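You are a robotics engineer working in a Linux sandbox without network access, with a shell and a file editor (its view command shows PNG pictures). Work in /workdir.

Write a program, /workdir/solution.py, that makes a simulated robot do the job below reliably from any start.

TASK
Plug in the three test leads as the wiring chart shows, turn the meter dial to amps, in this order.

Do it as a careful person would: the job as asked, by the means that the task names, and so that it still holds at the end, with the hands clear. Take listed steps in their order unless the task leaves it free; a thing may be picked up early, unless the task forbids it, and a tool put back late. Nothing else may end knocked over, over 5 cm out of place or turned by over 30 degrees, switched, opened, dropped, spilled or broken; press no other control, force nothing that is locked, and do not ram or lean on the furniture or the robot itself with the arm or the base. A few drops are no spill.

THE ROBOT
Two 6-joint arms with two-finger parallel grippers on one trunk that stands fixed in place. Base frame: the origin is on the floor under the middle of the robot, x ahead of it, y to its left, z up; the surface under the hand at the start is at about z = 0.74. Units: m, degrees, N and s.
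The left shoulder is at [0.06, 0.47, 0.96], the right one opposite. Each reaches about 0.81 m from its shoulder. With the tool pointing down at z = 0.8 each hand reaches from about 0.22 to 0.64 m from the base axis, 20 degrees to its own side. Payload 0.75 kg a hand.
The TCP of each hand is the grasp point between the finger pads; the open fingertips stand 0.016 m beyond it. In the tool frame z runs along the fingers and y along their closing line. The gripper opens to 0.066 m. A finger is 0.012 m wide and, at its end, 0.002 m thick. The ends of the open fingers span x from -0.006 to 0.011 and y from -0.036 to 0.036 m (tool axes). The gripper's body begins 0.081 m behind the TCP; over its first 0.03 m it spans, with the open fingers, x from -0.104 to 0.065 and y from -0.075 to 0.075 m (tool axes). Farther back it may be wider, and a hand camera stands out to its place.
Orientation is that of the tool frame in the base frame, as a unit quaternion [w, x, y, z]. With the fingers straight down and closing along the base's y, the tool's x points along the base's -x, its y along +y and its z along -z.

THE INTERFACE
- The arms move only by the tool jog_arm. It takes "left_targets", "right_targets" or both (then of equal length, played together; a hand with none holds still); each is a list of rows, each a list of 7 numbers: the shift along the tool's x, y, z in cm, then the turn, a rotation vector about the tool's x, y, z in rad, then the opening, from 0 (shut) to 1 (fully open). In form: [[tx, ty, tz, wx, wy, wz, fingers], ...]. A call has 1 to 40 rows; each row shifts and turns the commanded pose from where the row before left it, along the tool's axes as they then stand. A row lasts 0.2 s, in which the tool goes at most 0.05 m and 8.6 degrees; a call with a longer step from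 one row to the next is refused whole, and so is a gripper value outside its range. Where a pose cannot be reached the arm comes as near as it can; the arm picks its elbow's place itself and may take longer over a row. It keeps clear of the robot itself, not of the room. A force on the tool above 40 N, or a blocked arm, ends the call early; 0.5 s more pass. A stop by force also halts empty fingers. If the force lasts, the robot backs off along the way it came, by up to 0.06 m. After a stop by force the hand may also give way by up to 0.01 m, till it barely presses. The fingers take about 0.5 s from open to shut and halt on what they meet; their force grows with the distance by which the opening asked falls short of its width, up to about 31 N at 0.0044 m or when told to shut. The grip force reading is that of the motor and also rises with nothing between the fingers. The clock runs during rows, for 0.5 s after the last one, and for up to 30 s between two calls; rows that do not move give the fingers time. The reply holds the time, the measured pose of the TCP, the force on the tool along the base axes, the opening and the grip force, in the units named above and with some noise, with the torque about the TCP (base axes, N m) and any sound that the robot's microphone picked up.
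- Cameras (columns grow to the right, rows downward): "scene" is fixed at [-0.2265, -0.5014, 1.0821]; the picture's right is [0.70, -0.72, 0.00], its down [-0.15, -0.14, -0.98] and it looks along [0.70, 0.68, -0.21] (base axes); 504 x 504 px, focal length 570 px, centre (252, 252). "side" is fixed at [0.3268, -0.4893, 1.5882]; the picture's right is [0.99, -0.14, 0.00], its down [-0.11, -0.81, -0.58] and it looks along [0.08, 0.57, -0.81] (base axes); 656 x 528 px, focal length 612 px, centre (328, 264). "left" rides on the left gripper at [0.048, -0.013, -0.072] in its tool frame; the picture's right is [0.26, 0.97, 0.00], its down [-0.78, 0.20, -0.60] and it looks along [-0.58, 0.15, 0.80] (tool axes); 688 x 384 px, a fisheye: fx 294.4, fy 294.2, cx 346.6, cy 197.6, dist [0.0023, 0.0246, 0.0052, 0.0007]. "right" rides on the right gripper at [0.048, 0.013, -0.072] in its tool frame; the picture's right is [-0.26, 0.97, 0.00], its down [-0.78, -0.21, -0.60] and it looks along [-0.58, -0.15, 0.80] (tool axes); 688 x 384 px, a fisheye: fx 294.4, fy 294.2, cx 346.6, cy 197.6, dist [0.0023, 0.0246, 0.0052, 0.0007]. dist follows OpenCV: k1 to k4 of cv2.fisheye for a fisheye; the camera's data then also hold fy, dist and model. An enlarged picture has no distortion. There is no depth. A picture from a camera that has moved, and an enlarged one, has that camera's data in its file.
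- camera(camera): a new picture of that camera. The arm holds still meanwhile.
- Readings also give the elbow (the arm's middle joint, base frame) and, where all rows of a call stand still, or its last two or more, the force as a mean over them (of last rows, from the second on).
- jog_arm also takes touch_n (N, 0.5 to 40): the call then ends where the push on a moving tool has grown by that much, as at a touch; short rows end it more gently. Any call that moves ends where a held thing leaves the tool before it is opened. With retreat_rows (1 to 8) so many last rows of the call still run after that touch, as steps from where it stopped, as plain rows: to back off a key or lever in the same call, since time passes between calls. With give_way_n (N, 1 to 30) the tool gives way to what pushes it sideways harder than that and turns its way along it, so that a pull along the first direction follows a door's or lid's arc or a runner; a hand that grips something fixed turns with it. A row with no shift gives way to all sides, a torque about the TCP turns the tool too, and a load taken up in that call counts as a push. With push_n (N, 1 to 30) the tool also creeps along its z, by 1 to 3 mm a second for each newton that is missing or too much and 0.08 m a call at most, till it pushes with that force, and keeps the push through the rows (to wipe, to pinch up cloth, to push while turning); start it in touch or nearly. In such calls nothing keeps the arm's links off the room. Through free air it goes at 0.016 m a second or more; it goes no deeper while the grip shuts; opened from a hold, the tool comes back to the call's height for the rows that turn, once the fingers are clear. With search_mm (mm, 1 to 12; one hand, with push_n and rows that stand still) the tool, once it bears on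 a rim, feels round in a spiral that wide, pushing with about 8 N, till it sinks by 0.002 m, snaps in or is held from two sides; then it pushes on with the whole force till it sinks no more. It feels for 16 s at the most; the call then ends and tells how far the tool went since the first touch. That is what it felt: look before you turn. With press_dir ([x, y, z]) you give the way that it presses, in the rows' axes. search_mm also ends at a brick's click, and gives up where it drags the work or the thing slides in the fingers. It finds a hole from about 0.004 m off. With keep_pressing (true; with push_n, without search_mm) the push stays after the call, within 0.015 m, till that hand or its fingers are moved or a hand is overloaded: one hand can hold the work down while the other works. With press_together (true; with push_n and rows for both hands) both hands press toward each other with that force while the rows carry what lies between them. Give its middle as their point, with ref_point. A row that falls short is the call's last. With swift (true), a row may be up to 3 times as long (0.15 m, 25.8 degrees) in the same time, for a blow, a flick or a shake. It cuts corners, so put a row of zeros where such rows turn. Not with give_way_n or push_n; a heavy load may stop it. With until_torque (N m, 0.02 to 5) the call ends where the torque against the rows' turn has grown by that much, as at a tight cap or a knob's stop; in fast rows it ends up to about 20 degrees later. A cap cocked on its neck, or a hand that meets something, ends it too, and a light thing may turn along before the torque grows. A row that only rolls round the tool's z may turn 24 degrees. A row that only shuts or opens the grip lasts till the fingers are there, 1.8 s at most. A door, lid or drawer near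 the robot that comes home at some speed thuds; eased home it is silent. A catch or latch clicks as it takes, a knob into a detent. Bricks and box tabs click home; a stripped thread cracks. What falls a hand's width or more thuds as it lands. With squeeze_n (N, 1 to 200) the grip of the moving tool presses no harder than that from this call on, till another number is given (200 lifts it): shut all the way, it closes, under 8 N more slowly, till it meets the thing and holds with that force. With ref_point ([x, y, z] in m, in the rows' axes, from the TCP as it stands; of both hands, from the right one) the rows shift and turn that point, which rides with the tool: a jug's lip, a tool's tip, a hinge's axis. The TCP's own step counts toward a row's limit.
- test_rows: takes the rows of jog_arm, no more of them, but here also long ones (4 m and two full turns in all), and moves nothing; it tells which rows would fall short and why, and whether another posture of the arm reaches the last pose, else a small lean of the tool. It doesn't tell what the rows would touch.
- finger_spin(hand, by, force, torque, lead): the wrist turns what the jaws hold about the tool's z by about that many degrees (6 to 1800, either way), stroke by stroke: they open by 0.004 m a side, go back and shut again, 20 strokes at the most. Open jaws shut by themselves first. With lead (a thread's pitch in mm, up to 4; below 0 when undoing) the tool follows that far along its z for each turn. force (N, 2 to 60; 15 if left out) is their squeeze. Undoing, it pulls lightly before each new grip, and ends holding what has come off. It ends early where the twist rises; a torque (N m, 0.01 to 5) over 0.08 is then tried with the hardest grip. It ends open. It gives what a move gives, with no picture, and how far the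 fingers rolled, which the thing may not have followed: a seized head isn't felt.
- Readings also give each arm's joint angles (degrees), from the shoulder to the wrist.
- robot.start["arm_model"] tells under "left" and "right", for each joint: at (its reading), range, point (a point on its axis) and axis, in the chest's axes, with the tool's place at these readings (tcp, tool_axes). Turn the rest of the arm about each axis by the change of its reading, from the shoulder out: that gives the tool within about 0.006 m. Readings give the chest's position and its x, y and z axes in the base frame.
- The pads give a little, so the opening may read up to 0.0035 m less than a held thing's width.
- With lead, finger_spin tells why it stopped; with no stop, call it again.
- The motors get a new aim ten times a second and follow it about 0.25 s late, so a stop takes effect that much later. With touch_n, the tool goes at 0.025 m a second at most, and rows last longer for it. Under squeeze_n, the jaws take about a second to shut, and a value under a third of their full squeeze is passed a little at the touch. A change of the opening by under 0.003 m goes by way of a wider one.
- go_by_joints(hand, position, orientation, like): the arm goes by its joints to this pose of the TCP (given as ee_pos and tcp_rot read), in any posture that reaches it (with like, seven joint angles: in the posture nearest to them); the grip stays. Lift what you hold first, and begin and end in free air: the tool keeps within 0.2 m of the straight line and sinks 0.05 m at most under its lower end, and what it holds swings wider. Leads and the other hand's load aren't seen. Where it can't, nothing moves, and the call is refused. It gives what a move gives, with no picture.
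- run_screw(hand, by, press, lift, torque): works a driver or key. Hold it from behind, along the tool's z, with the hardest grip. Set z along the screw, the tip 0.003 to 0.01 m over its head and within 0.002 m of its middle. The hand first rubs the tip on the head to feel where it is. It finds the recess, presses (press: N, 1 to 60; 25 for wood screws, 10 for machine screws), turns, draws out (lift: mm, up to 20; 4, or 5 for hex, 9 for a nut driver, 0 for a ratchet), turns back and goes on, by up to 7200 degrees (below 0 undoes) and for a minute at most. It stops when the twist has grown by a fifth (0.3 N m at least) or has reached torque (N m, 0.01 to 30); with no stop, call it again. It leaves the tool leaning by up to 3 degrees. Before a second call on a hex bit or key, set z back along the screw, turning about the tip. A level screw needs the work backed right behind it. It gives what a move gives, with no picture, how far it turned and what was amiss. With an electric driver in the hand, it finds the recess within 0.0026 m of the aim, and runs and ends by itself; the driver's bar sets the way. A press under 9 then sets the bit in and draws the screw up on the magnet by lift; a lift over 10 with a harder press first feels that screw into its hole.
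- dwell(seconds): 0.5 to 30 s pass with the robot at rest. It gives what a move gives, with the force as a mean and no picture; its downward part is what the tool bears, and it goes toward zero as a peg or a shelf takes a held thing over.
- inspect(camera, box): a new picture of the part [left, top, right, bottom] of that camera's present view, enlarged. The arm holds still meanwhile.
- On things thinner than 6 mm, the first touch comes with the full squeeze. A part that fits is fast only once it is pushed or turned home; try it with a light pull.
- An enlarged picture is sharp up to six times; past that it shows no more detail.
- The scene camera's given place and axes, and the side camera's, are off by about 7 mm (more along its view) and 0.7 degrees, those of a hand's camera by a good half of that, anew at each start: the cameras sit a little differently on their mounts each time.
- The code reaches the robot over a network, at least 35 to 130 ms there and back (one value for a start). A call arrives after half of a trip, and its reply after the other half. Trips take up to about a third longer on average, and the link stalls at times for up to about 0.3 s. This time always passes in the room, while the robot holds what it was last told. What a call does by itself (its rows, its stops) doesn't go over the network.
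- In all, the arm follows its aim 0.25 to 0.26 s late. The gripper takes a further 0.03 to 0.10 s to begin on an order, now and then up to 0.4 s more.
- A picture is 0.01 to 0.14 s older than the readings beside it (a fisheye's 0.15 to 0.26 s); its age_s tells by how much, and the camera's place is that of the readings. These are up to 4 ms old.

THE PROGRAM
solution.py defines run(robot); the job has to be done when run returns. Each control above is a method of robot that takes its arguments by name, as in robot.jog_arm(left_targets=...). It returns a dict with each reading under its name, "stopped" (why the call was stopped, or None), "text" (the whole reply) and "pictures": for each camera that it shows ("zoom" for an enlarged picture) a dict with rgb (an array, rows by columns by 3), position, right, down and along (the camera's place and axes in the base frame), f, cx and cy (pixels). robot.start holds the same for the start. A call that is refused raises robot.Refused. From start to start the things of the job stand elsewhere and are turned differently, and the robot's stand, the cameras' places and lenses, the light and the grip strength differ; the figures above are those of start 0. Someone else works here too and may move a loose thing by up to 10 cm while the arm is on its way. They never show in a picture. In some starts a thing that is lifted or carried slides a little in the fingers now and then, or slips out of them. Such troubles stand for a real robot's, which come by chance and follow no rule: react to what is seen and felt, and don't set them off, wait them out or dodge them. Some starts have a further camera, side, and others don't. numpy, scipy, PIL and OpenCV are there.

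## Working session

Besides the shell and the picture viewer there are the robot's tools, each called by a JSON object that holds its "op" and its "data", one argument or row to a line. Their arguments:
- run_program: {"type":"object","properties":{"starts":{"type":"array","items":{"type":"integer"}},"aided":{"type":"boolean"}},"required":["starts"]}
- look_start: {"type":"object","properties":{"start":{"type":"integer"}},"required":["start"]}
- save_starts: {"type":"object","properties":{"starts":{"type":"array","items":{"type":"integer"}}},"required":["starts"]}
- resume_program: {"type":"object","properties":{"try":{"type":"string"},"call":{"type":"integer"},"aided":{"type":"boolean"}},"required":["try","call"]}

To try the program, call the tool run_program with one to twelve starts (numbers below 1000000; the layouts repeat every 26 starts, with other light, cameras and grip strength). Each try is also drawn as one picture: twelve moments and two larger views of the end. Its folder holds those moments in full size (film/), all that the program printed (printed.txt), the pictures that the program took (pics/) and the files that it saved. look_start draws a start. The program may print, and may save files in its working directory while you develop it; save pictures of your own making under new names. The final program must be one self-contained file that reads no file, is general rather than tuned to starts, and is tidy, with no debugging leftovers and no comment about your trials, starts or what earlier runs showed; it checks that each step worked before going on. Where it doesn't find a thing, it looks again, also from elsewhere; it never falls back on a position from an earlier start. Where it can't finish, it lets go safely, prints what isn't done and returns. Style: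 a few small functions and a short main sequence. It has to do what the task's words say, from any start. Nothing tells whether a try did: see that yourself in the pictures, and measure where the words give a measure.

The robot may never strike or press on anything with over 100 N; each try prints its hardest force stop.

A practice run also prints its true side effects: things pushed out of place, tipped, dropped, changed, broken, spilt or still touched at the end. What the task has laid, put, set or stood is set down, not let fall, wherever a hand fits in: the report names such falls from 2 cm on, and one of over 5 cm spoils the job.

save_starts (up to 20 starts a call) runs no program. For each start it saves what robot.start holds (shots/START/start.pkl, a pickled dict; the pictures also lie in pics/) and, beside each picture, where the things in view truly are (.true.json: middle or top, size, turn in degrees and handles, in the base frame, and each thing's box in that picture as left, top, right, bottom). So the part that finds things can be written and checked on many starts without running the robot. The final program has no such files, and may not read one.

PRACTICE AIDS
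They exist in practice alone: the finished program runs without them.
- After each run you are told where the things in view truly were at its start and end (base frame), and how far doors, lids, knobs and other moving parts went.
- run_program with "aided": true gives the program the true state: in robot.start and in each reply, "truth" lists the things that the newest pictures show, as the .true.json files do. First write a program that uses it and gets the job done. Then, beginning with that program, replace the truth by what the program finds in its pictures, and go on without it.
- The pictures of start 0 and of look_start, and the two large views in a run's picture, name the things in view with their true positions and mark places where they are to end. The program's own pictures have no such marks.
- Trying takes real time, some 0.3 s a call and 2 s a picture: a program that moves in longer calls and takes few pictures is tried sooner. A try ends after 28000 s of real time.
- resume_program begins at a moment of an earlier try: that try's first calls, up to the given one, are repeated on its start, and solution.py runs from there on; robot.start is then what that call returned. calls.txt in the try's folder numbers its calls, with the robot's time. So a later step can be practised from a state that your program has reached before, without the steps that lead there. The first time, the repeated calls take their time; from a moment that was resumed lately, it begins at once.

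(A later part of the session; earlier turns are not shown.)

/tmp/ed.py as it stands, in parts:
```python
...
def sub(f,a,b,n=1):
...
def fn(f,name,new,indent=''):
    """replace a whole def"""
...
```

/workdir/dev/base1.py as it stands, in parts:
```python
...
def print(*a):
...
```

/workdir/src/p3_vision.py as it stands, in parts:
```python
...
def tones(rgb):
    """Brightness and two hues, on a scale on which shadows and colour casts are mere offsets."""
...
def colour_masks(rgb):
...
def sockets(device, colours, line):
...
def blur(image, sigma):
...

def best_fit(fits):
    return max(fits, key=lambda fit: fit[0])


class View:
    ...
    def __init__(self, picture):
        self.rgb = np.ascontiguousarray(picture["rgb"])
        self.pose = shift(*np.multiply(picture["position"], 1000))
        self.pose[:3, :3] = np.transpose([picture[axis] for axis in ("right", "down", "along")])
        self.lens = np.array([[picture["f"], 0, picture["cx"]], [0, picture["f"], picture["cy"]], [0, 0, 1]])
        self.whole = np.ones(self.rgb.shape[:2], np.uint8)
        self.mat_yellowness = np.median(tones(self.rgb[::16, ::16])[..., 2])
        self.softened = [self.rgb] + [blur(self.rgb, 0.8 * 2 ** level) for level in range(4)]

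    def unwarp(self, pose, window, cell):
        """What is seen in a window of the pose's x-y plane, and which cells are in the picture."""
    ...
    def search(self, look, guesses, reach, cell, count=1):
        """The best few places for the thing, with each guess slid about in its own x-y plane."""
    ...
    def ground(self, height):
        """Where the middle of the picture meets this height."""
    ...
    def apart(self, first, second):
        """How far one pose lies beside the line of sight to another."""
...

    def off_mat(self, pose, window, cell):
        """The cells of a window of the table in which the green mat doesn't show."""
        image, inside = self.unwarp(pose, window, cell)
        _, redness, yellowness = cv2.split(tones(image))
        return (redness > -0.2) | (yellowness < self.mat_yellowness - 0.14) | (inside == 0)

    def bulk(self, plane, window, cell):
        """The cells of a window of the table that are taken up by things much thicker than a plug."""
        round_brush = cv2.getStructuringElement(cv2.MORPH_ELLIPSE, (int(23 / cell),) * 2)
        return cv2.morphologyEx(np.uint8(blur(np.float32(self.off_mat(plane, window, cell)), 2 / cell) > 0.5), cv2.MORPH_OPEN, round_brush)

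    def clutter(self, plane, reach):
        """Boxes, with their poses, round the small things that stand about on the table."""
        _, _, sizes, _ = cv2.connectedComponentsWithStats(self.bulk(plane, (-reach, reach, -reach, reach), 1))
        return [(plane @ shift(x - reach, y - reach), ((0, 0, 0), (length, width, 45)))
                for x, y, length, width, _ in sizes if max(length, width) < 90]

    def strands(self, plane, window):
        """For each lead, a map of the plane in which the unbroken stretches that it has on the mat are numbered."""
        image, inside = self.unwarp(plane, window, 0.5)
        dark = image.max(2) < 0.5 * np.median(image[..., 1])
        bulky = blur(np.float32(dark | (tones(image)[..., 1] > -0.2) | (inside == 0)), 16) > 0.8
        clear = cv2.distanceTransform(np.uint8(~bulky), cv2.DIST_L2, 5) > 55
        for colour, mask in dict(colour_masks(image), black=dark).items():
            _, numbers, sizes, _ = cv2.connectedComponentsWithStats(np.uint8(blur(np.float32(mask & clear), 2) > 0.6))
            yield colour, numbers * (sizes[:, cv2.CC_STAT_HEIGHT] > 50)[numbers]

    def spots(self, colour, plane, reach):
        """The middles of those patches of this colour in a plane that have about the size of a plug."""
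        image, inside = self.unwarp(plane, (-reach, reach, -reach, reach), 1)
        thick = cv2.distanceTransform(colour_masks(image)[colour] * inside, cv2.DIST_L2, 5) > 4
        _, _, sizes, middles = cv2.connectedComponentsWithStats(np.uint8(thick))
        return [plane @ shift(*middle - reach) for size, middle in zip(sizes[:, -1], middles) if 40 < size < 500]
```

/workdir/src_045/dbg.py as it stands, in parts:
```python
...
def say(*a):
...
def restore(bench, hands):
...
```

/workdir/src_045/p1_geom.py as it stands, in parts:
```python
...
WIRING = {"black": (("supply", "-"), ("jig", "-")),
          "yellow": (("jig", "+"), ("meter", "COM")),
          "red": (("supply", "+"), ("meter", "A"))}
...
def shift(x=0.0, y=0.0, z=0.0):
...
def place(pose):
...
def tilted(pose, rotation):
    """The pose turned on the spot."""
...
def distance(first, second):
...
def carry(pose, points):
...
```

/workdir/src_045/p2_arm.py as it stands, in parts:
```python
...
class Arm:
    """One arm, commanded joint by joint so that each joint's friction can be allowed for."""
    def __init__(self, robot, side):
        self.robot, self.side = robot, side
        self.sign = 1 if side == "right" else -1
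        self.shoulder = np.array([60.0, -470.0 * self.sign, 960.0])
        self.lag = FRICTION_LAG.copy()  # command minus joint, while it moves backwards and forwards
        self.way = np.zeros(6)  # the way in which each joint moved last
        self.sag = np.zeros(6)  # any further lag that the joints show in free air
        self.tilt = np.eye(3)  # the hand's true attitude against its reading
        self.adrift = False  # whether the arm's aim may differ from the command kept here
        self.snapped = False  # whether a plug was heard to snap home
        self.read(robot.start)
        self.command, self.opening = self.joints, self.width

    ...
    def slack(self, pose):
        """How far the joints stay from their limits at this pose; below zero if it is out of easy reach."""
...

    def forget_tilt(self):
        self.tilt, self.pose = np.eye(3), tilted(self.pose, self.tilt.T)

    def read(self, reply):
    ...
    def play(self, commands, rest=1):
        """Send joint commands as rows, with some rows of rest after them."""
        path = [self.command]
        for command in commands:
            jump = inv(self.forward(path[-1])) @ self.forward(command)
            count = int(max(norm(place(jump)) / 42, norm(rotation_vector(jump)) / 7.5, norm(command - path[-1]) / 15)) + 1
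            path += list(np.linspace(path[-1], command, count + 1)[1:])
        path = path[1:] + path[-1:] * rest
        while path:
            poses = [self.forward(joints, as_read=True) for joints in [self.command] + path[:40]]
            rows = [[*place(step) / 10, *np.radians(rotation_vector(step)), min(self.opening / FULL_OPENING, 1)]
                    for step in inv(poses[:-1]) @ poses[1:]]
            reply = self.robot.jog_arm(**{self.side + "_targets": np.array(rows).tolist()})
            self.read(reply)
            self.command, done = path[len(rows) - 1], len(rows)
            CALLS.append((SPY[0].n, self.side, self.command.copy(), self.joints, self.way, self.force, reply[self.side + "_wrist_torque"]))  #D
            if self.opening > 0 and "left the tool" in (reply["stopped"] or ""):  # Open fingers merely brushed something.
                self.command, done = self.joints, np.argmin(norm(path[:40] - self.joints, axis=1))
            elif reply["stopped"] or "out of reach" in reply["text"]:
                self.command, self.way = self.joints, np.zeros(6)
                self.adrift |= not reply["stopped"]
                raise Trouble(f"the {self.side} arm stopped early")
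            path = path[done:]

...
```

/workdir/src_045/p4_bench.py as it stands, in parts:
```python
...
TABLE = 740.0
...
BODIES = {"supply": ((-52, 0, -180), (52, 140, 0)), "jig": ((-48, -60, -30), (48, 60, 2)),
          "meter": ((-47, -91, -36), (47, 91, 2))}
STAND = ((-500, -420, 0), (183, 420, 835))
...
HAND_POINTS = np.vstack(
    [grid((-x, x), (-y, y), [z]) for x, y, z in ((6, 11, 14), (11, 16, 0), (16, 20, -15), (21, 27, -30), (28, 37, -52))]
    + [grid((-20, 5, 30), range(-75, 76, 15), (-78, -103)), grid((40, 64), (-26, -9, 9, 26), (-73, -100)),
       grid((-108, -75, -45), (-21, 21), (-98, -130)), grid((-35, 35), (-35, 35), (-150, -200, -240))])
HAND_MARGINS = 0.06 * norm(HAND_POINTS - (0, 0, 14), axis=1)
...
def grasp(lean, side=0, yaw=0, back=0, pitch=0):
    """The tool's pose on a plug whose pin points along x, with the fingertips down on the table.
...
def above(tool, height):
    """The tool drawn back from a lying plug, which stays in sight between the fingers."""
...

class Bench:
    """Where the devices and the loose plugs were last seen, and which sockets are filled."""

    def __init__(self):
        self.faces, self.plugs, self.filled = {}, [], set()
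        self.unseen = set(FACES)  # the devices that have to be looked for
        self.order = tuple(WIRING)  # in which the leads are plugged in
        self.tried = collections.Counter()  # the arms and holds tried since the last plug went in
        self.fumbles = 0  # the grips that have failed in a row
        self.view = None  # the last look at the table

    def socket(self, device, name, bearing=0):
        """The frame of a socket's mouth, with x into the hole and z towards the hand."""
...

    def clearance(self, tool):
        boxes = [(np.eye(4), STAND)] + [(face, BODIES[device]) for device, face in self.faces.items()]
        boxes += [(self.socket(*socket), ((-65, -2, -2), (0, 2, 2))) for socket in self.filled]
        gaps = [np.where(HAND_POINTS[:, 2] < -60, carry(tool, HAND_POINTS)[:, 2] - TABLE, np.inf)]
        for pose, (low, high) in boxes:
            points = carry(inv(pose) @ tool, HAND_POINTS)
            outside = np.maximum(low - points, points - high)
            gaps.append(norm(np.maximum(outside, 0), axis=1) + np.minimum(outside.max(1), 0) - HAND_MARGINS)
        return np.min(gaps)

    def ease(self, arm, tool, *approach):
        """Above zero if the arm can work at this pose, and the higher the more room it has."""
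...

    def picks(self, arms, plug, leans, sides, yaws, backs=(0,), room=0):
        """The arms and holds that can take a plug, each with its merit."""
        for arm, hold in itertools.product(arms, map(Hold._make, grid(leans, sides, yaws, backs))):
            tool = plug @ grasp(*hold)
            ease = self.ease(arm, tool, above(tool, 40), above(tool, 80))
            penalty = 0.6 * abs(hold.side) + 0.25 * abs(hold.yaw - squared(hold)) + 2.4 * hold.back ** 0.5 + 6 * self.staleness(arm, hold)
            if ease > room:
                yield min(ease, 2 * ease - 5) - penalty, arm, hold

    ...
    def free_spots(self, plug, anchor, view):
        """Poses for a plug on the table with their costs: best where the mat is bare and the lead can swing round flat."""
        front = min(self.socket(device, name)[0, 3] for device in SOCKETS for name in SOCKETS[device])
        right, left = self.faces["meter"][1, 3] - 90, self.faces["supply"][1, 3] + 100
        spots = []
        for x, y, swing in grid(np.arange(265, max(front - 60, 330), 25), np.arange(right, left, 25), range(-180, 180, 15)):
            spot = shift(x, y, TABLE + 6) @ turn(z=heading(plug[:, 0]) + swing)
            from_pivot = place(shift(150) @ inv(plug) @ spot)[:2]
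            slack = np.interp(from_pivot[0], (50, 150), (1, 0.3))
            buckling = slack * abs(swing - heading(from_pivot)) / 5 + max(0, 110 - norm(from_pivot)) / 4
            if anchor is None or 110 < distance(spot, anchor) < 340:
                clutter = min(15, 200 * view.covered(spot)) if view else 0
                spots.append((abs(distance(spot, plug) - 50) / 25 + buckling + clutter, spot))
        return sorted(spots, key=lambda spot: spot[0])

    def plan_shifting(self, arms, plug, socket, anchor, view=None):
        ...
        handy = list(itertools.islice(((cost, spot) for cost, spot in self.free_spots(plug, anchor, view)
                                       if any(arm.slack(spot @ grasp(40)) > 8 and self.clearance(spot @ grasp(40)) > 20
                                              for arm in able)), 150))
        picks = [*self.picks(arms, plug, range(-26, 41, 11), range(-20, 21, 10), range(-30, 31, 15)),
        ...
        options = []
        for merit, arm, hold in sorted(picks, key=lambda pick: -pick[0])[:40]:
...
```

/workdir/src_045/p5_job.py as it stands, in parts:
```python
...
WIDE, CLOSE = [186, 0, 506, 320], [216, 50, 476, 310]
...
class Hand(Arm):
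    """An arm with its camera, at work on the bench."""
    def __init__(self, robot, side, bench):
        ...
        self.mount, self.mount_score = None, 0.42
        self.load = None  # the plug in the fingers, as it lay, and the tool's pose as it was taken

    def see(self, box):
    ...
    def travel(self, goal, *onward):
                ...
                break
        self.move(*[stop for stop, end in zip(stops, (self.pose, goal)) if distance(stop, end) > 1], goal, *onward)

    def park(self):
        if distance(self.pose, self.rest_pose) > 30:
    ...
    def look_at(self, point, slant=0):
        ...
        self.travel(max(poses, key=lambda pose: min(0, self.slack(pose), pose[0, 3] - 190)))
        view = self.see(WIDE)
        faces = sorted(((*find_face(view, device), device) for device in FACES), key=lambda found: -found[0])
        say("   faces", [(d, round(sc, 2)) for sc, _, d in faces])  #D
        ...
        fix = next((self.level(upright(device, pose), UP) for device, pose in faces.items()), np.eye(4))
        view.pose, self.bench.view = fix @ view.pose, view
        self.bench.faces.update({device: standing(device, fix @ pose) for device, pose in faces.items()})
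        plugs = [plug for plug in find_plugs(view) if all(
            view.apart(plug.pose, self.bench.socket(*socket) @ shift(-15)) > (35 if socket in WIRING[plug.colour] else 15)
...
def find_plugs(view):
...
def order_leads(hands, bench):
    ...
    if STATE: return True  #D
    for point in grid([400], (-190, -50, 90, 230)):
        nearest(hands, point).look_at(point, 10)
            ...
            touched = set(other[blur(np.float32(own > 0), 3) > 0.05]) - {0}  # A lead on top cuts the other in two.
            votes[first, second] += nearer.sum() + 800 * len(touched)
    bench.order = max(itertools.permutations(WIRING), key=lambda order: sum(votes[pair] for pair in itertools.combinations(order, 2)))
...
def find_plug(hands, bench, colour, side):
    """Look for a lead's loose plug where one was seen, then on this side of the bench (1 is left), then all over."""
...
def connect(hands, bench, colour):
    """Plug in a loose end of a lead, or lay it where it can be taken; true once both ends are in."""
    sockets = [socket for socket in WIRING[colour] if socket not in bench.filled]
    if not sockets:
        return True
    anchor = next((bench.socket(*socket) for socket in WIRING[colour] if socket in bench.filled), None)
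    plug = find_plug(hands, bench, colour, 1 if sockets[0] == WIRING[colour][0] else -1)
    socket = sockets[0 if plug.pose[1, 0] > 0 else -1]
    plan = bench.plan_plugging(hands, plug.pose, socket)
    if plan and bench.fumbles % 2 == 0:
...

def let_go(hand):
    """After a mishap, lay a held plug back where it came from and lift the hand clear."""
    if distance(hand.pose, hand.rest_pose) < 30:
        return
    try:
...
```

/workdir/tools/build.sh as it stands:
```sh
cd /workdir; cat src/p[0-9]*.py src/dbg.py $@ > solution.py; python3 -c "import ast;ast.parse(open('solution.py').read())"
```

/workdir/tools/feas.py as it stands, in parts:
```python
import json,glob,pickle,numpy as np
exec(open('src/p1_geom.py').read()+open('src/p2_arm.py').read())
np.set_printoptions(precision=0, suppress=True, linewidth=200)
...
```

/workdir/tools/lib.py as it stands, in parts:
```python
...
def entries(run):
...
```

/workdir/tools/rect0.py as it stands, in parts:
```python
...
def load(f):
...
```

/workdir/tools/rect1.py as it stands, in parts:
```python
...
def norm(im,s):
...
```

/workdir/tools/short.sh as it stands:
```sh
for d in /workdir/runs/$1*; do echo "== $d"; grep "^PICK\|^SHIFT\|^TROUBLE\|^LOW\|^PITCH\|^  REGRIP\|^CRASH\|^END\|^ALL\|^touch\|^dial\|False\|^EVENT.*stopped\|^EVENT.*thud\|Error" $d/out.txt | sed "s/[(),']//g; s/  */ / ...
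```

View /workdir/v/o.png

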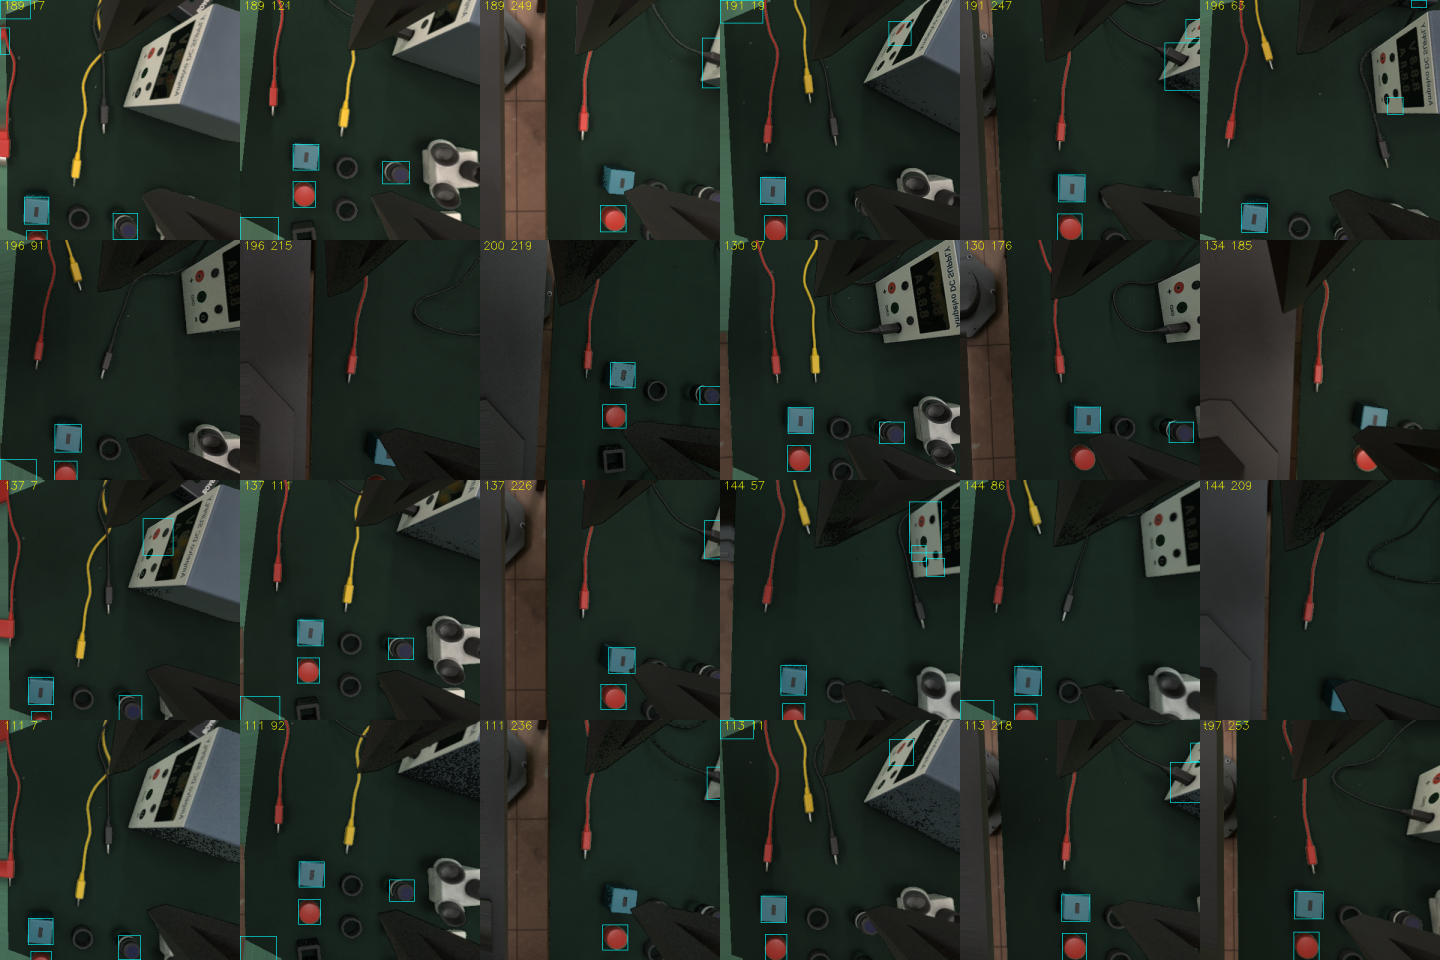

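```bash
cd /workdir && cat > /tmp/e4.py <<'EOF'
from ed import *
sub('p3_vision.py','''        self.mat_yellowness = np.median(tones(self.rgb[::16, ::16])[..., 2])
''','')
fn('p3_vision.py','off_mat','''    def off_mat(self, pose, window, cell):
        """For a window of the table: which cells have each lead's colour, and in which the green mat doesn't show."""
        image, inside = self.unwarp(pose, window, cell)
        mat = np.median(self.rgb[::32, ::32], axis=(0, 1), keepdims=True)
        dark = image.max(2) < 0.5 * mat.max()
        _, redness, yellowness = cv2.split(tones(image))
        return dict(colour_masks(image), black=dark), dark | (redness > -0.2) | (yellowness < tones(mat)[..., 2] - 0.14) | (inside == 0)
''','    ')
s=open('/workdir/src/p3_vision.py').read()
a=s.index('    def bulk('); b=s.index('    def spots(')
s=s[:a]+'''    def clutter(self, plane, reach):
        """Boxes, with their poses, round the small things that stand about on the table."""
        _, _, sizes, _ = cv2.connectedComponentsWithStats(thick(self.off_mat(plane, (-reach, reach, -reach, reach), 1)[1], 23))
        return [(plane @ shift(x - reach, y - reach), ((0, 0, 0), (length, width, 45)))
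                for x, y, length, width, _ in sizes if max(length, width) < 90]

    def strands(self, plane, window):
        """For each lead, a map of the table in which its unbroken stretches are numbered."""
        masks, covered = self.off_mat(plane, window, 0.5)
        clear = cv2.distanceTransform(1 - thick(covered, 46), cv2.DIST_L2, 5) > 30
        for colour, mask in masks.items():
            _, numbers, sizes, _ = cv2.connectedComponentsWithStats(np.uint8(blur(np.float32(mask & clear), 2) > 0.6))
            yield colour, numbers * (sizes[:, cv2.CC_STAT_HEIGHT] > 50)[numbers]

'''+s[b:]
open('/workdir/src/p3_vision.py','w').write(s)
sub('p3_vision.py','''def best_fit(fits):''','''def thick(mask, width):
    """The parts of a mask that are at least this wide."""
    return cv2.morphologyEx(cv2.medianBlur(np.uint8(mask), 5), cv2.MORPH_OPEN, cv2.getStructuringElement(cv2.MORPH_ELLIPSE, (width, width)))


def best_fit(fits):''')
sub('p3_vision.py','''        thick = cv2.distanceTransform(colour_masks(image)[colour] * inside, cv2.DIST_L2, 5) > 4
        _, _, sizes, middles = cv2.connectedComponentsWithStats(np.uint8(thick))''','''        cores = cv2.distanceTransform(colour_masks(image)[colour] * inside, cv2.DIST_L2, 5) > 4
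        _, _, sizes, middles = cv2.connectedComponentsWithStats(np.uint8(cores))''')
fn('p2_arm.py','forget_tilt','''    def reset_tilt(self, tilt=np.eye(3)):
        self.tilt, self.pose = tilt, tilted(self.pose, tilt @ self.tilt.T)
''','    ')
sub('p5_job.py','forget_tilt','reset_tilt',0)
sub('p5_job.py','''        view = self.see(WIDE)
        faces = sorted''','''        self.reset_tilt(self.looking_tilt)
        view = self.see(WIDE)
        faces = sorted''')
sub('p5_job.py','''        view.pose, self.bench.view = fix @ view.pose, view
''','''        view.pose, self.looking_tilt = fix @ view.pose, self.tilt
        self.bench.view, self.bench.clutter = view, view.clutter(shift(*view.ground(TABLE)), 170)
''')
sub('p5_job.py','''        self.load = None  # the plug in the fingers''','''        self.looking_tilt = np.eye(3)  # the hand's tilt when it looks down at the bench
        self.load = None  # the plug in the fingers''')
sub('p4_bench.py','''        self.view = None  # the last look at the table
''','''        self.view, self.clutter = None, []  # the last look at the table, and the other things that it showed
''')
fn('p4_bench.py','clearance','''    def clearance(self, tool):
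        boxes = [(np.eye(4), STAND)] + [(face, BODIES[device]) for device, face in self.faces.items()]
        boxes += [(self.socket(*socket), ((-65, -2, -2), (0, 2, 2))) for socket in self.filled]
        return min(carry(tool, HAND_POINTS[HAND_POINTS[:, 2] < -60])[:, 2].min() - TABLE, *[gap(tool, *box) for box in boxes])
''','    ')
sub('p4_bench.py','''class Bench:''','''def gap(tool, pose, corners):
    """How far the hand stays from a box at this pose; below zero if it reaches into it."""
    points = carry(inv(pose) @ tool, HAND_POINTS)
    outside = np.maximum(corners[0] - points, points - corners[1])
    return np.min(norm(np.maximum(outside, 0), axis=1) + np.minimum(outside.max(1), 0) - HAND_MARGINS)


class Bench:''')
sub('p4_bench.py','''            ease = self.ease(arm, tool, above(tool, 40), above(tool, 80))
''','''            ease = min([self.ease(arm, tool, above(tool, 40), above(tool, 80))] + [gap(tool, *box) - 6 for box in self.clutter])
''')
sub('p4_bench.py','''                clutter = min(15, 200 * view.covered(spot)) if view else 0
                spots.append((abs(distance(spot, plug) - 50) / 25 + buckling + clutter, spot))''','''                covered = min(15, 200 * view.off_mat(spot, (-40, 36, -22, 22), 2)[1].mean()) if view else 0
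                spots.append((abs(distance(spot, plug) - 50) / 25 + buckling + covered, spot))''')
EOF
python3 /tmp/e4.py; python3 tools/plan.py | cut -c1-330 | sed 's/ m[0-9]* b-*[0-9]*//g'
```

```text
0 3 l40,0,-24,0 | l40,0,12,0 | l40,0,0,0 | SHIFT r-15,0,0,0 d58 (391 -25|-90)->(413 -77|-29) | l40,0,0,0 | r40,0,0,0
1 1 l40,0,-24,0 | l40,0,0,0 | l40,0,0,0 | r40,0,0,0 | l40,7,24,0 | r40,-7,-24,0
2 3 l40,0,0,0 | r40,0,12,0 | SHIFT l29,0,0,0 d429 (383 340|85)->(357 -88|-49) | r26,14,24,0 | l40,14,24,0 | r40,-14,-24,0
3 1 l40,-14,-24,0 | r40,0,12,0 | r40,-7,0,0 | r40,0,0,0 | l40,7,24,0 | r40,-14,-24,0
4 1 l40,0,0,0 | r40,0,12,0 | l40,0,0,0 | r40,0,-12,0 | l40,14,24,0 | r40,-14,-24,0
5 faces missing
6 1 l40,0,-12,0 | r40,0,12,0 | r40,0,24,0 | r40,0,0,0 | l40,7,24,0 | r40,0,-12,0
7 2 l40,-14,-24,0 | l40,0,24,0 | l33,0,-24,0 | SHIFT r-26,0,-15,0 d91 (468 4|-90)->(415 -70|-29) | l40,0,0,0 | r40,0,0,0
8 1 l40,0,-12,0 | l40,0,12,0 | l40,0,0,0 | l40,0,0,0 | l40,7,24,0 | r40,0,-24,0
9 3 l40,-14,-24,0 | l40,0,0,0 | SHIFT l40,0,0,0 d305 (369 239|85)->(378 -66|-34) | r40,0,0,0 | l40,0,0,0 | r40,0,0,0
10 faces missing
11 3 SHIFT l-26,-10,0,0 d72 (435 194|85)->(365 207|85) | r40,0,12,0 | SHIFT l7,0,0,0 d66 (308 189|92)->(290 125|92) | r40,0,0,0 | l40,7,24,0 | r40,0,0,0
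12 1 l40,0,-24,0 | r40,0,0,0 | l40,-7,-24,0 | r26,14,24,0 | l40,7,24,0 | r40,0,0,0
13 faces missing
14 2 SHIFT l-26,0,0,0 d178 (510 415|77)->(339 363|107) | l26,0,0,0 | l40,0,0,0 | r40,0,-12,0 | l40,0,24,0 | r40,0,0,0
15 1 l40,-7,-24,0 | r40,0,0,0 | l40,0,0,0 | r40,0,0,0 | l40,0,12,0 | r40,0,0,0
16 faces missing
17 1 SHIFT l-15,0,15,0 d74 (476 103|90)->(438 167|59) | r40,7,24,0 | r40,0,0,0 | r40,0,0,0 | l40,0,0,0 | r40,0,0,0
18 faces missing
19 1 l40,0,-24,0 | r40,0,12,0 | l40,0,0,0 | r40,0,0,0 | l40,0,0,0 | r40,0,-24,0
20 2 SHIFT l-26,0,0,0 d68 (457 209|79)->(390 197|79) | r40,0,0,0 | r40,0,24,0 | r40,0,0,0 | l40,0,0,0 | r40,0,-24,0
21 faces missing
22 1 l40,0,-24,0 | r40,0,0,0 | r40,0,24,0 | r40,0,0,0 | l40,7,24,0 | r40,0,-24,0
23 3 l40,-14,-24,0 | r40,0,0,0 | SHIFT l-26,0,180,0 d328 (344 215|90)->(359 -113|-59) | r40,0,0,0 | l40,14,24,0 | r40,-7,-24,0
24 1 l40,-14,-24,0 | r40,0,12,0 | r40,-7,-24,0 | r40,0,12,0 | l40,0,0,0 | r40,0,0,0
25 4 SHIFT l-15,-10,-15,0 d75 (513 187|81)->(438 179|51) | r40,0,12,0 | SHIFT l7,0,0,0 d134 (398 205|83)->(290 124|98) | r40,0,0,0 | l40,0,-12,0 | r40,0,0,0
```

```bash
cd /workdir && python3 - <<'EOF'
import glob,re,collections
W={"black": [("supply", "-"), ("jig", "-")],"yellow": [("jig", "+"), ("meter", "COM")],"red": [("supply", "+"), ("meter", "A")]}
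C=collections.defaultdict(list)
for f in sorted(glob.glob('runs/0[2-4]*/out.txt')):
    if int(f[5:8])<25: continue
    done=set(); st=int(re.search(r'start(\d+)',f).group(1))
    for t in open(f):
        m=re.match(r"INSERT (\(.*?\)) (\w+)",t)
        if m: s=eval(m.group(1)); h=m.group(2)
        if t.startswith('RESULT') and 'True' in t:
            c=[c for c in W if s in W[c]][0]
            C[c,s[0],h,'second' if done&set(W[c]) else 'first'].append(st%26); done.add(s)
for k in sorted(C): print(k,len(C[k]),sorted(C[k]) if len(C[k])<22 else '')
EOF
for r in 045_start191 045_start189 045_start207 045_start187 045_start196; do sh tools/short.sh $r | grep -v "^dial\|^touch\|^ALL"; done
```

```text
('black', 'jig', 'left', 'first') 7 [1, 1, 1, 1, 14, 14, 14]
('black', 'jig', 'left', 'second') 28 
('black', 'jig', 'right', 'first') 4 [5, 10, 10, 21]
('black', 'jig', 'right', 'second') 37 
('black', 'supply', 'left', 'first') 68 
('black', 'supply', 'left', 'second') 10 [1, 1, 1, 1, 10, 10, 14, 14, 14, 21]
('black', 'supply', 'right', 'first') 1 [13]
('red', 'meter', 'right', 'first') 10 [2, 3, 3, 5, 5, 8, 12, 21, 21, 21]
('red', 'meter', 'right', 'second') 55 
('red', 'supply', 'left', 'first') 59 
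('red', 'supply', 'left', 'second') 10 [2, 3, 3, 5, 5, 8, 12, 21, 21, 21]
('yellow', 'jig', 'left', 'first') 26 
('yellow', 'jig', 'left', 'second') 1 [2]
('yellow', 'jig', 'right', 'first') 33 
('yellow', 'jig', 'right', 'second') 12 [2, 2, 2, 2, 6, 9, 10, 10, 11, 11, 18, 20]
('yellow', 'meter', 'left', 'first') 4 [2, 2, 2, 2]
('yellow', 'meter', 'left', 'second') 1 [9]
('yellow', 'meter', 'right', 'first') 12 [2, 2, 6, 9, 10, 10, 11, 11, 18, 20, 24, 24]
('yellow', 'meter', 'right', 'second') 55 
== /workdir/runs/045_start191
PICK black 409 304 744|82 left for supply - [ 40. -14. -24. 0.]
PICK black 378 -95 739|-94 left for jig - [40. 0. 0. 0.]
SHIFT yellow 371 231 746|84 left to 270 95 757|114 [29. 0. 0. 0.]
PICK yellow 271 100 761|123 right for jig + [40. 0. 0. 0.]
PICK yellow 356 -145 770|-155 right for meter COM [33. 0. 0. 0.]
PITCH 23 [0.62 0.41 0.65 0.65]
PITCH 20 [0.6 0.42 0.69 0.68]
PITCH 14 [0.57 0.43 0.66 0.64]
PICK red 303 311 743|94 left for supply + [40. 0. 0. 0.]
PICK red 367 -195 744|-81 right for meter A [40. 0. 0. 0.]
END t 562.2 rt 580
== /workdir/runs/045_start189
PICK black 466 301 743|89 left for supply - [ 40. -14. -24. 0.]
PICK black 411 -105 739|-88 left for jig - [40. 7. 0. 0.]
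PICK yellow 417 379 752|98 left for jig + [26. 0. 0. 0.]
SHIFT yellow 454 85 749|-113 left to 367 45 756|111 [ -4. 0. -15. 0.]
PICK yellow 357 56 750|122 right for meter COM [ 40. 0. -12. 0.]
PITCH 12 [0.68 0.44 0.68 0.67]
PICK red 302 353 752|92 left for supply + [40. 0. 0. 0.]
 REGRIP 12.0 10.9 [10.6 0.7 0.8] [ 0 0 -1] s [ 0 0 -2] F [-4 6 3]
 REGRIP 12.0 10.9 [11.6 -1.1 -0.6] [-1 0 -1] s [0 0 0] F [ 6 -12 -5]
PICK red 335 -161 743|-85 right for meter A [40. 0. 0. 0.]
END t 601.5 rt 623
== /workdir/runs/045_start207
SHIFT black 515 184 743|81 left to 365 178 757|81 [-26. -10. -15. 0.]
PICK black 370 183 741|78 left for supply - [40. 0. 0. 0.]
PICK black 457 -213 741|-81 right for jig - [40. 0. 12. 0.]
PICK red 450 241 745|76 left for supply + [ 40. 0. -12. 0.]
PICK red 313 -245 748|-100 right for meter A [40. 0. 0. 0.]
SHIFT yellow 399 202 748|83 left to 291 117 757|98 [7. 0. 0. 0.]
PICK yellow 291 123 746|98 right for jig + [33. 0. 0. 0.]
PICK yellow 352 -192 753|-168 right for meter COM [33. -7. 0. 0.]
END t 575.5 rt 607
== /workdir/runs/045_start187
PICK yellow 472 66 747|93 right for jig + [ 40. 0. -12. 0.]
PICK yellow 479 -290 753|-80 right for meter COM [ 26. 0. -12. 0.]
SHIFT black 414 67 741|94 left to 387 111 756|49 [-4. 0. 0. 0.]
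PICK black 394 115 742|49 left for supply - [40. 0. 0. 0.]
PICK black 412 -152 723|-78 right for jig - [33. 0. 12. 0.]
PICK red 310 252 747|90 left for supply + [40. 0. 0. 0.]
PICK red 318 -251 751|-87 right for meter A [40. 0. 0. 0.]
END t 577.7 rt 589
== /workdir/runs/045_start196
PICK black 421 -2 737|-104 left for jig - [40. 0. 12. 0.]
SHIFT black 503 395 740|76 left to 365 385 757|-73 [ 18. 0. 180. 0.]
PICK black 370 384 742|106 left for supply - [40. 0. 0. 0.]
PICK yellow 314 238 746|74 left for jig + [40. 0. 0. 0.]
PICK yellow 278 -116 756|-147 right for meter COM [40. 0. 0. 0.]
PICK red 261 369 744|98 left for supply + [40. 7. 0. 0.]
PICK red 333 -130 743|-85 right for meter A [40. 0. 12. 0.]
END t 582.9 rt 568
```

```bash
cd /workdir && cat tools/resume.sh; ls runs/045_start184/state36*; ls runs/045_start184/pics | head -5; cat > src/x7.py <<'EOF'
_play = Arm.play
def play(self, commands, rest=1):
    commands = list(commands)
    if len(commands) < 9: return _play(self, commands, rest)
    for i in range(0, len(commands), 5):
        self.robot.inspect(camera='scene', box=[220, 150, 480, 410])
        _play(self, commands[i:i + 5], rest)
    self.robot.inspect(camera='scene', box=[220, 150, 480, 410])
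Arm.play = play
def _run(robot):
    bench = Bench()
    hands = [Hand(robot, side, bench) for side in ("left", "right")]
    hands[0].other, hands[1].other = hands[::-1]
    restore(bench, hands)
EOF
```

```text
# usage: resume.sh RUN CALL : builds a solution.py that starts from that mark
cd /workdir; echo "STATE = '$(base64 -w0 runs/$1*/state$2.pkl)'" > /tmp/state.py; sh tools/build.sh /tmp/state.py
runs/045_start184/state367.pkl
000_left.json
000_left.png
000_right.json
000_right.png
000_scene.json
```

```bash
cd /workdir && sh tools/resume.sh 045_start184 367; sh tools/build.sh /tmp/state.py src/x7.py
```

```text
(no output)
```

{"op": "resume_program", "data": {
  "try": "045_start184",
  "call": 367
}}

```text
start 184: the program ran to its end; ended at 625 s after 34 calls; force stops 0; side effects: yellow test lead is still touched; picture: runs/046_start184/film.png
truly, at the start (base frame, m): red test lead middle [0.229, 0.015, 0.743]; red banana plug middle [0.223, 0.277, 0.746], turned -83.0 degrees; red banana plug middle [0.234, -0.247, 0.746], turned -105.0 degrees; yellow test lead middle [0.37, 0.143, 0.743]; yellow banana plug middle [0.383, 0.34, 0.746], turned -75.0 degrees; yellow banana plug middle [0.359, -0.053, 0.746], turned -155.0 degrees; black test lead middle [0.368, -0.02, 0.743]; black banana plug middle [0.294, 0.185, 0.746], turned -153.0 degrees; black banana plug middle [0.423, -0.23, 0.746], turned 24.0 degrees; meter dial middle [0.521, -0.107, 0.782], turned to 0.0 degrees (shut 0.0, open 135.0); teal microscope camera middle [0.303, 0.398, 0.759], turned -84.0 degrees; test jig middle [0.597, 0.026, 0.759], turned -77.0 degrees; orange multimeter middle [0.533, -0.107, 0.758], turned -91.0 degrees; bench supply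 middle [0.656, 0.251, 0.81], turned -63.0 degrees; rubber eye cup middle [0.372, 0.422, 0.747], turned -90.0 degrees; eyepiece middle [0.438, 0.422, 0.764], turned -90.0 degrees
truly, at the end (base frame, m): red test lead middle [0.229, 0.015, 0.743]; red banana plug middle [0.223, 0.277, 0.746], turned -83.0 degrees; red banana plug middle [0.234, -0.247, 0.746], turned -105.0 degrees; yellow test lead middle [0.478, -0.058, 0.889]; yellow banana plug middle [0.559, -0.003, 0.781], turned -167.0 degrees; yellow banana plug middle [0.455, -0.1, 0.791], turned -4.0 degrees; black test lead middle [0.561, 0.109, 0.789]; black banana plug middle [0.55, 0.232, 0.782], turned -51.0 degrees; black banana plug middle [0.552, 0.037, 0.781], turned 172.0 degrees; meter dial middle [0.512, -0.103, 0.783], turned to 0.0 degrees (shut 0.0, open 135.0); orange multimeter middle [0.524, -0.104, 0.759], turned -93.0 degrees; test jig middle [0.597, 0.026, 0.759], turned -77.0 degrees; wiring chart middle [0.786, -0.068, 0.873], turned -90.0 degrees; teal microscope camera middle [0.303, 0.398, 0.759], turned -84.0 degrees; bench supply middle [0.656, 0.251, 0.81], turned -63.0 degrees; red column knob middle [0.303, 0.467, 0.748], turned -90.0 degrees
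truly, parts that move: meter dial turns from 0 (shut) to 135 (open) degrees: 0 at the start, 0 to 0 on the way, 0 at the end
```

```bash
cd /workdir && cat > tools/sc.py <<'EOF'
from lib import *
run=glob.glob('runs/'+sys.argv[1]+'*')[0]
ims=[cv2.resize(cv2.convertScaleAbs(cv2.imread(l['file']),alpha=1.4),(380,380),interpolation=cv2.INTER_AREA) for l in entries(run) if l['args']['camera']=='scene']
print(len(ims)); 
if sys.argv[2:]: ims=[ims[int(i)] for i in sys.argv[2:]]
while len(ims)%4: ims.append(0*ims[0])
cv2.imwrite('v/o.png',np.vstack([np.hstack(ims[i:i+4]) for i in range(0,len(ims),4)]))
EOF
python3 tools/sc.py 046 0 1 2 3 4 5 7 8
```

```text
9
```

View /workdir/v/o.png

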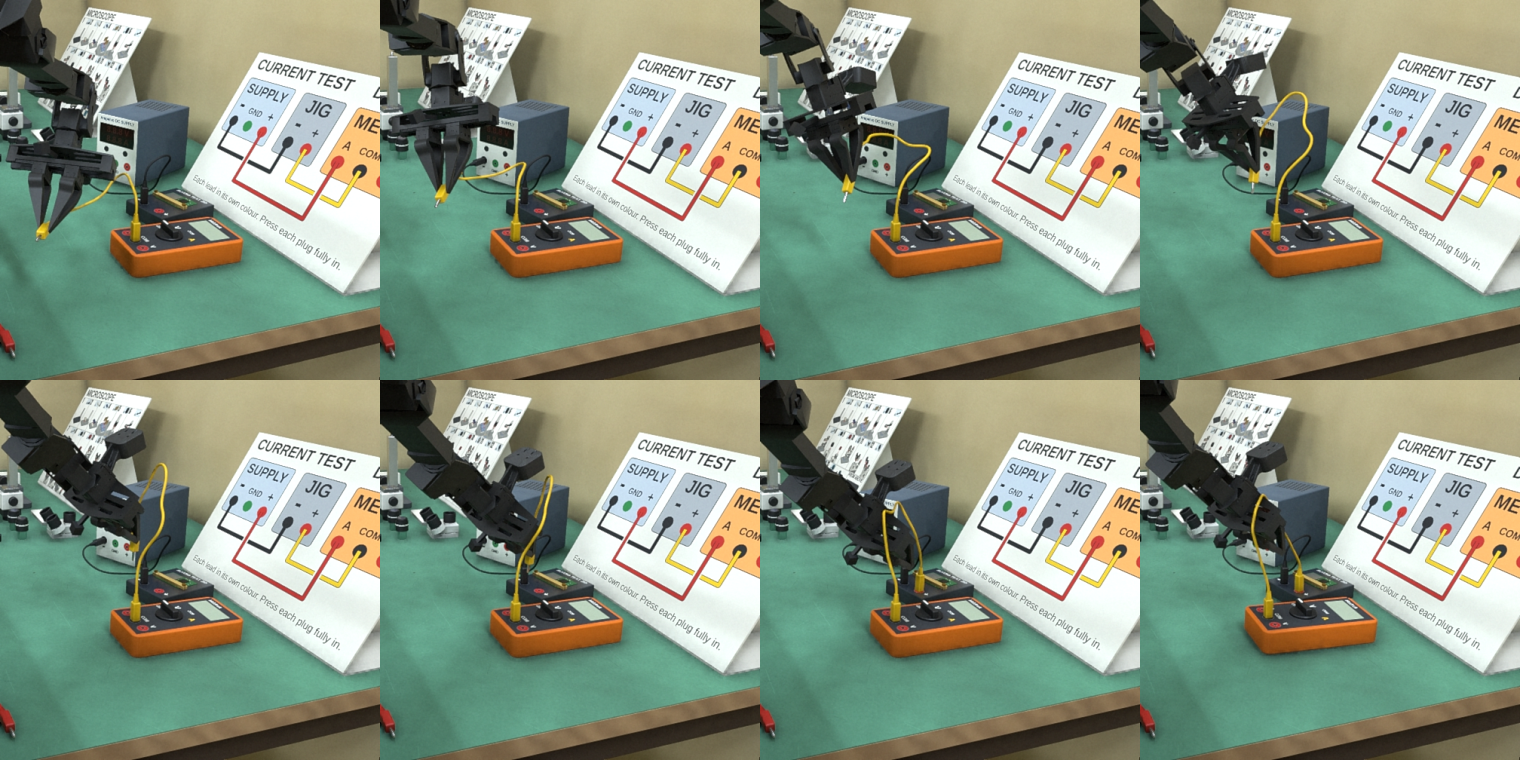

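```bash
cd /workdir && cat > tools/t23.py <<'EOF'
from lib import *
import re
R=collections.defaultdict(dict); ALT={}
for run in sorted(glob.glob('runs/0[34]*')):
    if not os.path.exists(run+'/out.txt') or int(run[5:8])<31: continue
    st=int(run.split('start')[1]); n=None
    for t in open(run+'/out.txt'):
        if t.startswith('MARK'): n=t.split()[1]
        m=re.match(r"INSERT (\(.*?\)) (\w+) bearing \[\s*(\S+)\s+(\S+?)\]",t)
        if m and os.path.exists(f'{run}/state{n}.pkl'):
            s=eval(m.group(1)); b=Bench(); b.__dict__.update(pickle.load(open(f'{run}/state{n}.pkl','rb'))[1])
            c=[c for c in WIRING if s in WIRING[c]][0]; o=[x for x in WIRING[c] if x!=s][0]
            if o in b.filled and s[0]!='supply':
                p=place(inv(b.socket(*s,float(m.group(4))))@b.socket(*o))
                R[c,s[0]][st%26,int(float(m.group(4)))]=(int(p[2]),int(abs(p[1])))
            ALT[st%26]=[tuple(int(x) for x in place(inv(b.socket(*a,-90))@b.socket(*z))[[2,1]]) for a,z in (WIRING['yellow'][::-1],WIRING['yellow'])]
for k,v in R.items(): print(k,sorted(v.items(),key=lambda i:-i[1][0]/i[1][1])[:9])
print(sorted(ALT.items()))
EOF
python3 tools/t23.py | sed 's/, /,/g'
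```

```text
('black','jig') [((0,-90),(86,196)),((9,-120),(76,175)),((15,-70),(66,181)),((18,-90),(63,225)),((9,-110),(47,181)),((11,-70),(55,212)),((0,-80),(51,202)),((13,-110),(40,181)),((20,-100),(43,207))]
('yellow','meter') [((25,-110),(58,134)),((14,-90),(43,122)),((4,-90),(48,158)),((21,-100),(38,152)),((0,-90),(35,150)),((22,-90),(28,120)),((24,-120),(26,114)),((3,-110),(19,120)),((13,-120),(19,134))]
('red','meter') [((11,-120),(202,244)),((10,-120),(172,222)),((25,-120),(170,243)),((1,-120),(173,250)),((24,-130),(151,227)),((7,-110),(156,258)),((9,-110),(122,209)),((20,-120),(133,230)),((11,-110),(155,273))]
('yellow','jig') [((2,-80),(128,60)),((2,-90),(123,82)),((2,-100),(91,91)),((9,-110),(62,86)),((20,-100),(74,105)),((10,-100),(95,135)),((2,-120),(66,120)),((18,-70),(28,140)),((11,-90),(13,163))]
[(0,[(17,-144),(-26,142)]),(1,[(-10,-151),(-15,150)]),(2,[(-97,-112),(123,82)]),(3,[(2,-134),(29,131)]),(4,[(38,-155),(63,147)]),(5,[(-99,-110),(100,108)]),(6,[(26,-122),(-15,124)]),(7,[(-5,-172),(129,113)]),(8,[(-5,-115),(-15,115)]),(9,[(-28,-137),(111,84)]),(10,[(-58,-142),(110,107)]),(11,[(-38,-149),(13,153)]),(12,[(9,-138),(38,133)]),(13,[(-42,-127),(55,122)]),(14,[(29,-114),(16,116)]),(15,[(-72,-154),(-8,170)]),(16,[(-45,-152),(-13,158)]),(17,[(-21,-141),(1,142)]),(18,[(-45,-159),(3,165)]),(19,[(-29,-86),(29,86)]),(20,[(-76,-111),(100,90)]),(21,[(-4,-141),(0,141)]),(22,[(48,-128),(-3,137)]),(23,[(-58,-153),(55,154)]),(24,[(-33,-107),(44,103)]),(25,[(9,-145),(36,141)])]
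```

```bash
cd /workdir && cat > /tmp/e5.py <<'EOF'
from ed import *
fn('p3_vision.py','clutter','''    def clutter(self, plane, reach):
        """Boxes, as a pose and two corners, round the small things that stand about on the table."""
        _, _, sizes, _ = cv2.connectedComponentsWithStats(thick(self.off_mat(plane, (-reach, reach, -reach, reach), 1)[1], 23))
        for corner, size in zip(sizes[:, :2] - reach, sizes[:, 2:4]):
            if max(size) < 90 and max(*-corner, *corner + size) < reach:
                yield plane @ shift(*corner + size / 2), ((*-size / 2, 0), (*size / 2, 45))
''','    ')
sub('p5_job.py','''        view.pose, self.looking_tilt = fix @ view.pose, self.tilt
        self.bench.view, self.bench.clutter = view, view.clutter(shift(*view.ground(TABLE)), 170)
''','''        view.pose, self.looking_tilt = fix @ view.pose, self.tilt
''')
s=open('/workdir/src/p5_job.py').read()
a=s.index("        plugs = [plug for plug in find_plugs(view) if all("); b=s.index("        self.reset_tilt()\n        say(\"LOOK\"")
s=s[:a]+"        plugs = self.bench.note_loose_things(view, find_plugs(view))\n"+s[b:]
open('/workdir/src/p5_job.py','w').write(s)
sub('p4_bench.py','''        self.view, self.clutter = None, []  # the last look at the table, and the other things that it showed
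''','''        self.view = None  # the last look at the table
        self.clutter = [], []  # the other things that the last two looks showed
''')
sub('p4_bench.py','''    def clearance(self, tool):''','''    def note_loose_things(self, view, plugs):
        """Keep the clutter and the loose plugs that a look shows; returns these plugs."""
        clutter = [box for box in view.clutter(shift(*view.ground(TABLE)), 190) if all(distance(box[0], plug.pose) > 25 for plug in plugs)]
        plugs = [plug for plug in plugs if all(
            view.apart(plug.pose, self.socket(*socket) @ shift(-15)) > (35 if socket in WIRING[plug.colour] else 15)
            for socket in self.filled)]
        self.view, self.clutter = view, (self.clutter[1], clutter)
        self.plugs = plugs + [old for old in self.plugs if not any(
            new.colour == old.colour and distance(new.pose, old.pose) < 60 for new in plugs)]
        if clutter: say("   clutter", [(*place(p)[:2].round().tolist(), *np.multiply(c[1][:2], 2).tolist()) for p, c in clutter])  #D
        return plugs

    def room(self, tool):
        """How far the opened hand stays from the clutter."""
        return min((gap(tool, *box) - 6 for box in itertools.chain(*self.clutter)), default=np.inf)

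    def clearance(self, tool):''')
sub('p4_bench.py','''min([self.ease(arm, tool, above(tool, 40), above(tool, 80))] + [gap(tool, *box) - 6 for box in self.clutter])''','''min(self.ease(arm, tool, above(tool, 40), above(tool, 80)), self.room(tool))''')
sub('p4_bench.py','backs=(0,), room=0','backs=(0,), least=0')
sub('p4_bench.py','ease > room','ease > least')
sub('p4_bench.py','room=3','least=3')
sub('p4_bench.py','''                                       if any(arm.slack(spot @ grasp(40)) > 8 and self.clearance(spot @ grasp(40)) > 20
                                              for arm in able)), 150))''','''                                       if any(arm.slack(spot @ grasp(40)) > 8 for arm in able)
                                       and min(self.clearance(spot @ grasp(40)), self.room(spot @ grasp(40))) > 20), 150))''')
sub('p5_job.py','''    sockets = [socket for socket in WIRING[colour] if socket not in bench.filled]
    if not sockets:
        return True
    anchor = next((bench.socket(*socket) for socket in WIRING[colour] if socket in bench.filled), None)
    plug = find_plug(hands, bench, colour, 1 if sockets[0] == WIRING[colour][0] else -1)
    socket = sockets[0 if plug.pose[1, 0] > 0 else -1]
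''','''    socket = next((socket for socket in WIRING[colour] if socket not in bench.filled), None)
    if socket is None:
        return True
    anchor = next((bench.socket(*other) for other in WIRING[colour] if other in bench.filled), None)
    plug = find_plug(hands, bench, colour, 1 if socket == WIRING[colour][0] else -1)
''')
sub('p5_job.py','(-190, -50, 90, 230)','(-190, -50, 90, 230, 370)')
sub('p2_arm.py','''                self.adrift |= not reply["stopped"]
''','''                self.adrift |= not reply["stopped"]
                self.stops += 1
''')
sub('p2_arm.py','''        self.snapped = False  # whether''','''        self.stops = 0  # how often it has stopped early since it last moved freely
        self.snapped = False  # whether''')
sub('p5_job.py','''if distance(stop, end) > 1], goal, *onward)
''','''if distance(stop, end) > 1], goal, *onward)
        self.stops = 0
''')
sub('p5_job.py','''                    let_go(hand)
    return False''','''                    let_go(hand)
            if any(hand.stops > 3 for hand in hands):  # A hand that is caught would only drag things about.
                break
    return False''')
EOF
python3 /tmp/e5.py; sh tools/build.sh; cat > tools/t20b.py <<'EOF'
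from lib import *
for run in sum([sorted(glob.glob('runs/'+a)) for a in sys.argv[1:]],[]):
    n=0; ns=[]
    for t in open(run+'/out.txt'):
        if t.endswith(' pic\n'): ns.append(int(t.split()[0][1:]))
        if t.startswith('VOTES'): break
    L=[l for l in entries(run) if l['n'] in ns[-4:]]
    near=collections.Counter(); top=collections.Counter()
    for l,y in zip(L,(-190,-50,90,230)):
        v=view(l); v.pose=l.get('pose',v.pose)
        for (a,x),(b,o) in itertools.permutations(v.strands(shift(z=TABLE+2),(200,560,y-170,y+170)),2):
            near[a[0]+b[0]]+=int(np.sum(((x>0).argmax(1)>(o>0).argmax(1))&o.any(1)))
            top[a[0]+b[0]]+=len(set(o[blur(np.float32(x>0),3)>0.05])-{0})
    print(int(run.split('start')[1])%26,{k:(near[k]-near[k[::-1]],top[k]-top[k[::-1]]) for k in ('by','br','yr')})
EOF
python3 tools/t20b.py '044_*' '045_*' | sort -n
```

```text
2 {'by': (-116, 1), 'br': (769, 0), 'yr': (665, 0)}
2 {'by': (-275, 2), 'br': (949, 0), 'yr': (594, 0)}
2 {'by': (-288, 1), 'br': (664, 0), 'yr': (594, 0)}
5 {'by': (-292, 0), 'br': (588, 0), 'yr': (965, 0)}
5 {'by': (-809, 0), 'br': (1149, 0), 'yr': (889, 0)}
7 {'by': (-194, 2), 'br': (1077, 0), 'yr': (1218, 0)}
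7 {'by': (-33, 5), 'br': (1701, 0), 'yr': (1327, 0)}
7 {'by': (-65, 4), 'br': (1802, 0), 'yr': (1400, 0)}
9 {'by': (1037, -2), 'br': (1107, 0), 'yr': (446, 1)}
9 {'by': (1131, -1), 'br': (1149, 0), 'yr': (480, 1)}
14 {'by': (1044, 0), 'br': (914, 0), 'yr': (-800, 4)}
14 {'by': (1114, 0), 'br': (796, 0), 'yr': (-687, 3)}
18 {'by': (418, -2), 'br': (913, 0), 'yr': (866, 0)}
18 {'by': (452, -1), 'br': (823, 0), 'yr': (851, 0)}
21 {'by': (859, 0), 'br': (426, 0), 'yr': (679, 0)}
24 {'by': (-107, -2), 'br': (1781, 0), 'yr': (1484, 0)}
24 {'by': (-160, -2), 'br': (1733, 0), 'yr': (1383, 0)}
24 {'by': (-97, -1), 'br': (1633, 0), 'yr': (1403, 0)}
25 {'by': (880, 0), 'br': (1052, 0), 'yr': (246, -1)}
25 {'by': (943, 0), 'br': (1119, 0), 'yr': (283, -1)}
```

```bash
cd /workdir && sed -i 's/thick(covered, 46)/thick(covered, 60)/' src/p3_vision.py && sed -i 's/800 \* len(touched)/600 * len(touched)/' src/p5_job.py && sh tools/build.sh; python3 -c "
for l in (2,18,9,14,23,21): print(l,[s for s in range(208,320) if s%26==l])"
```

```text
2 [210, 236, 262, 288, 314]
18 [226, 252, 278, 304]
9 [217, 243, 269, 295]
14 [222, 248, 274, 300]
23 [231, 257, 283, 309]
21 [229, 255, 281, 307]
```

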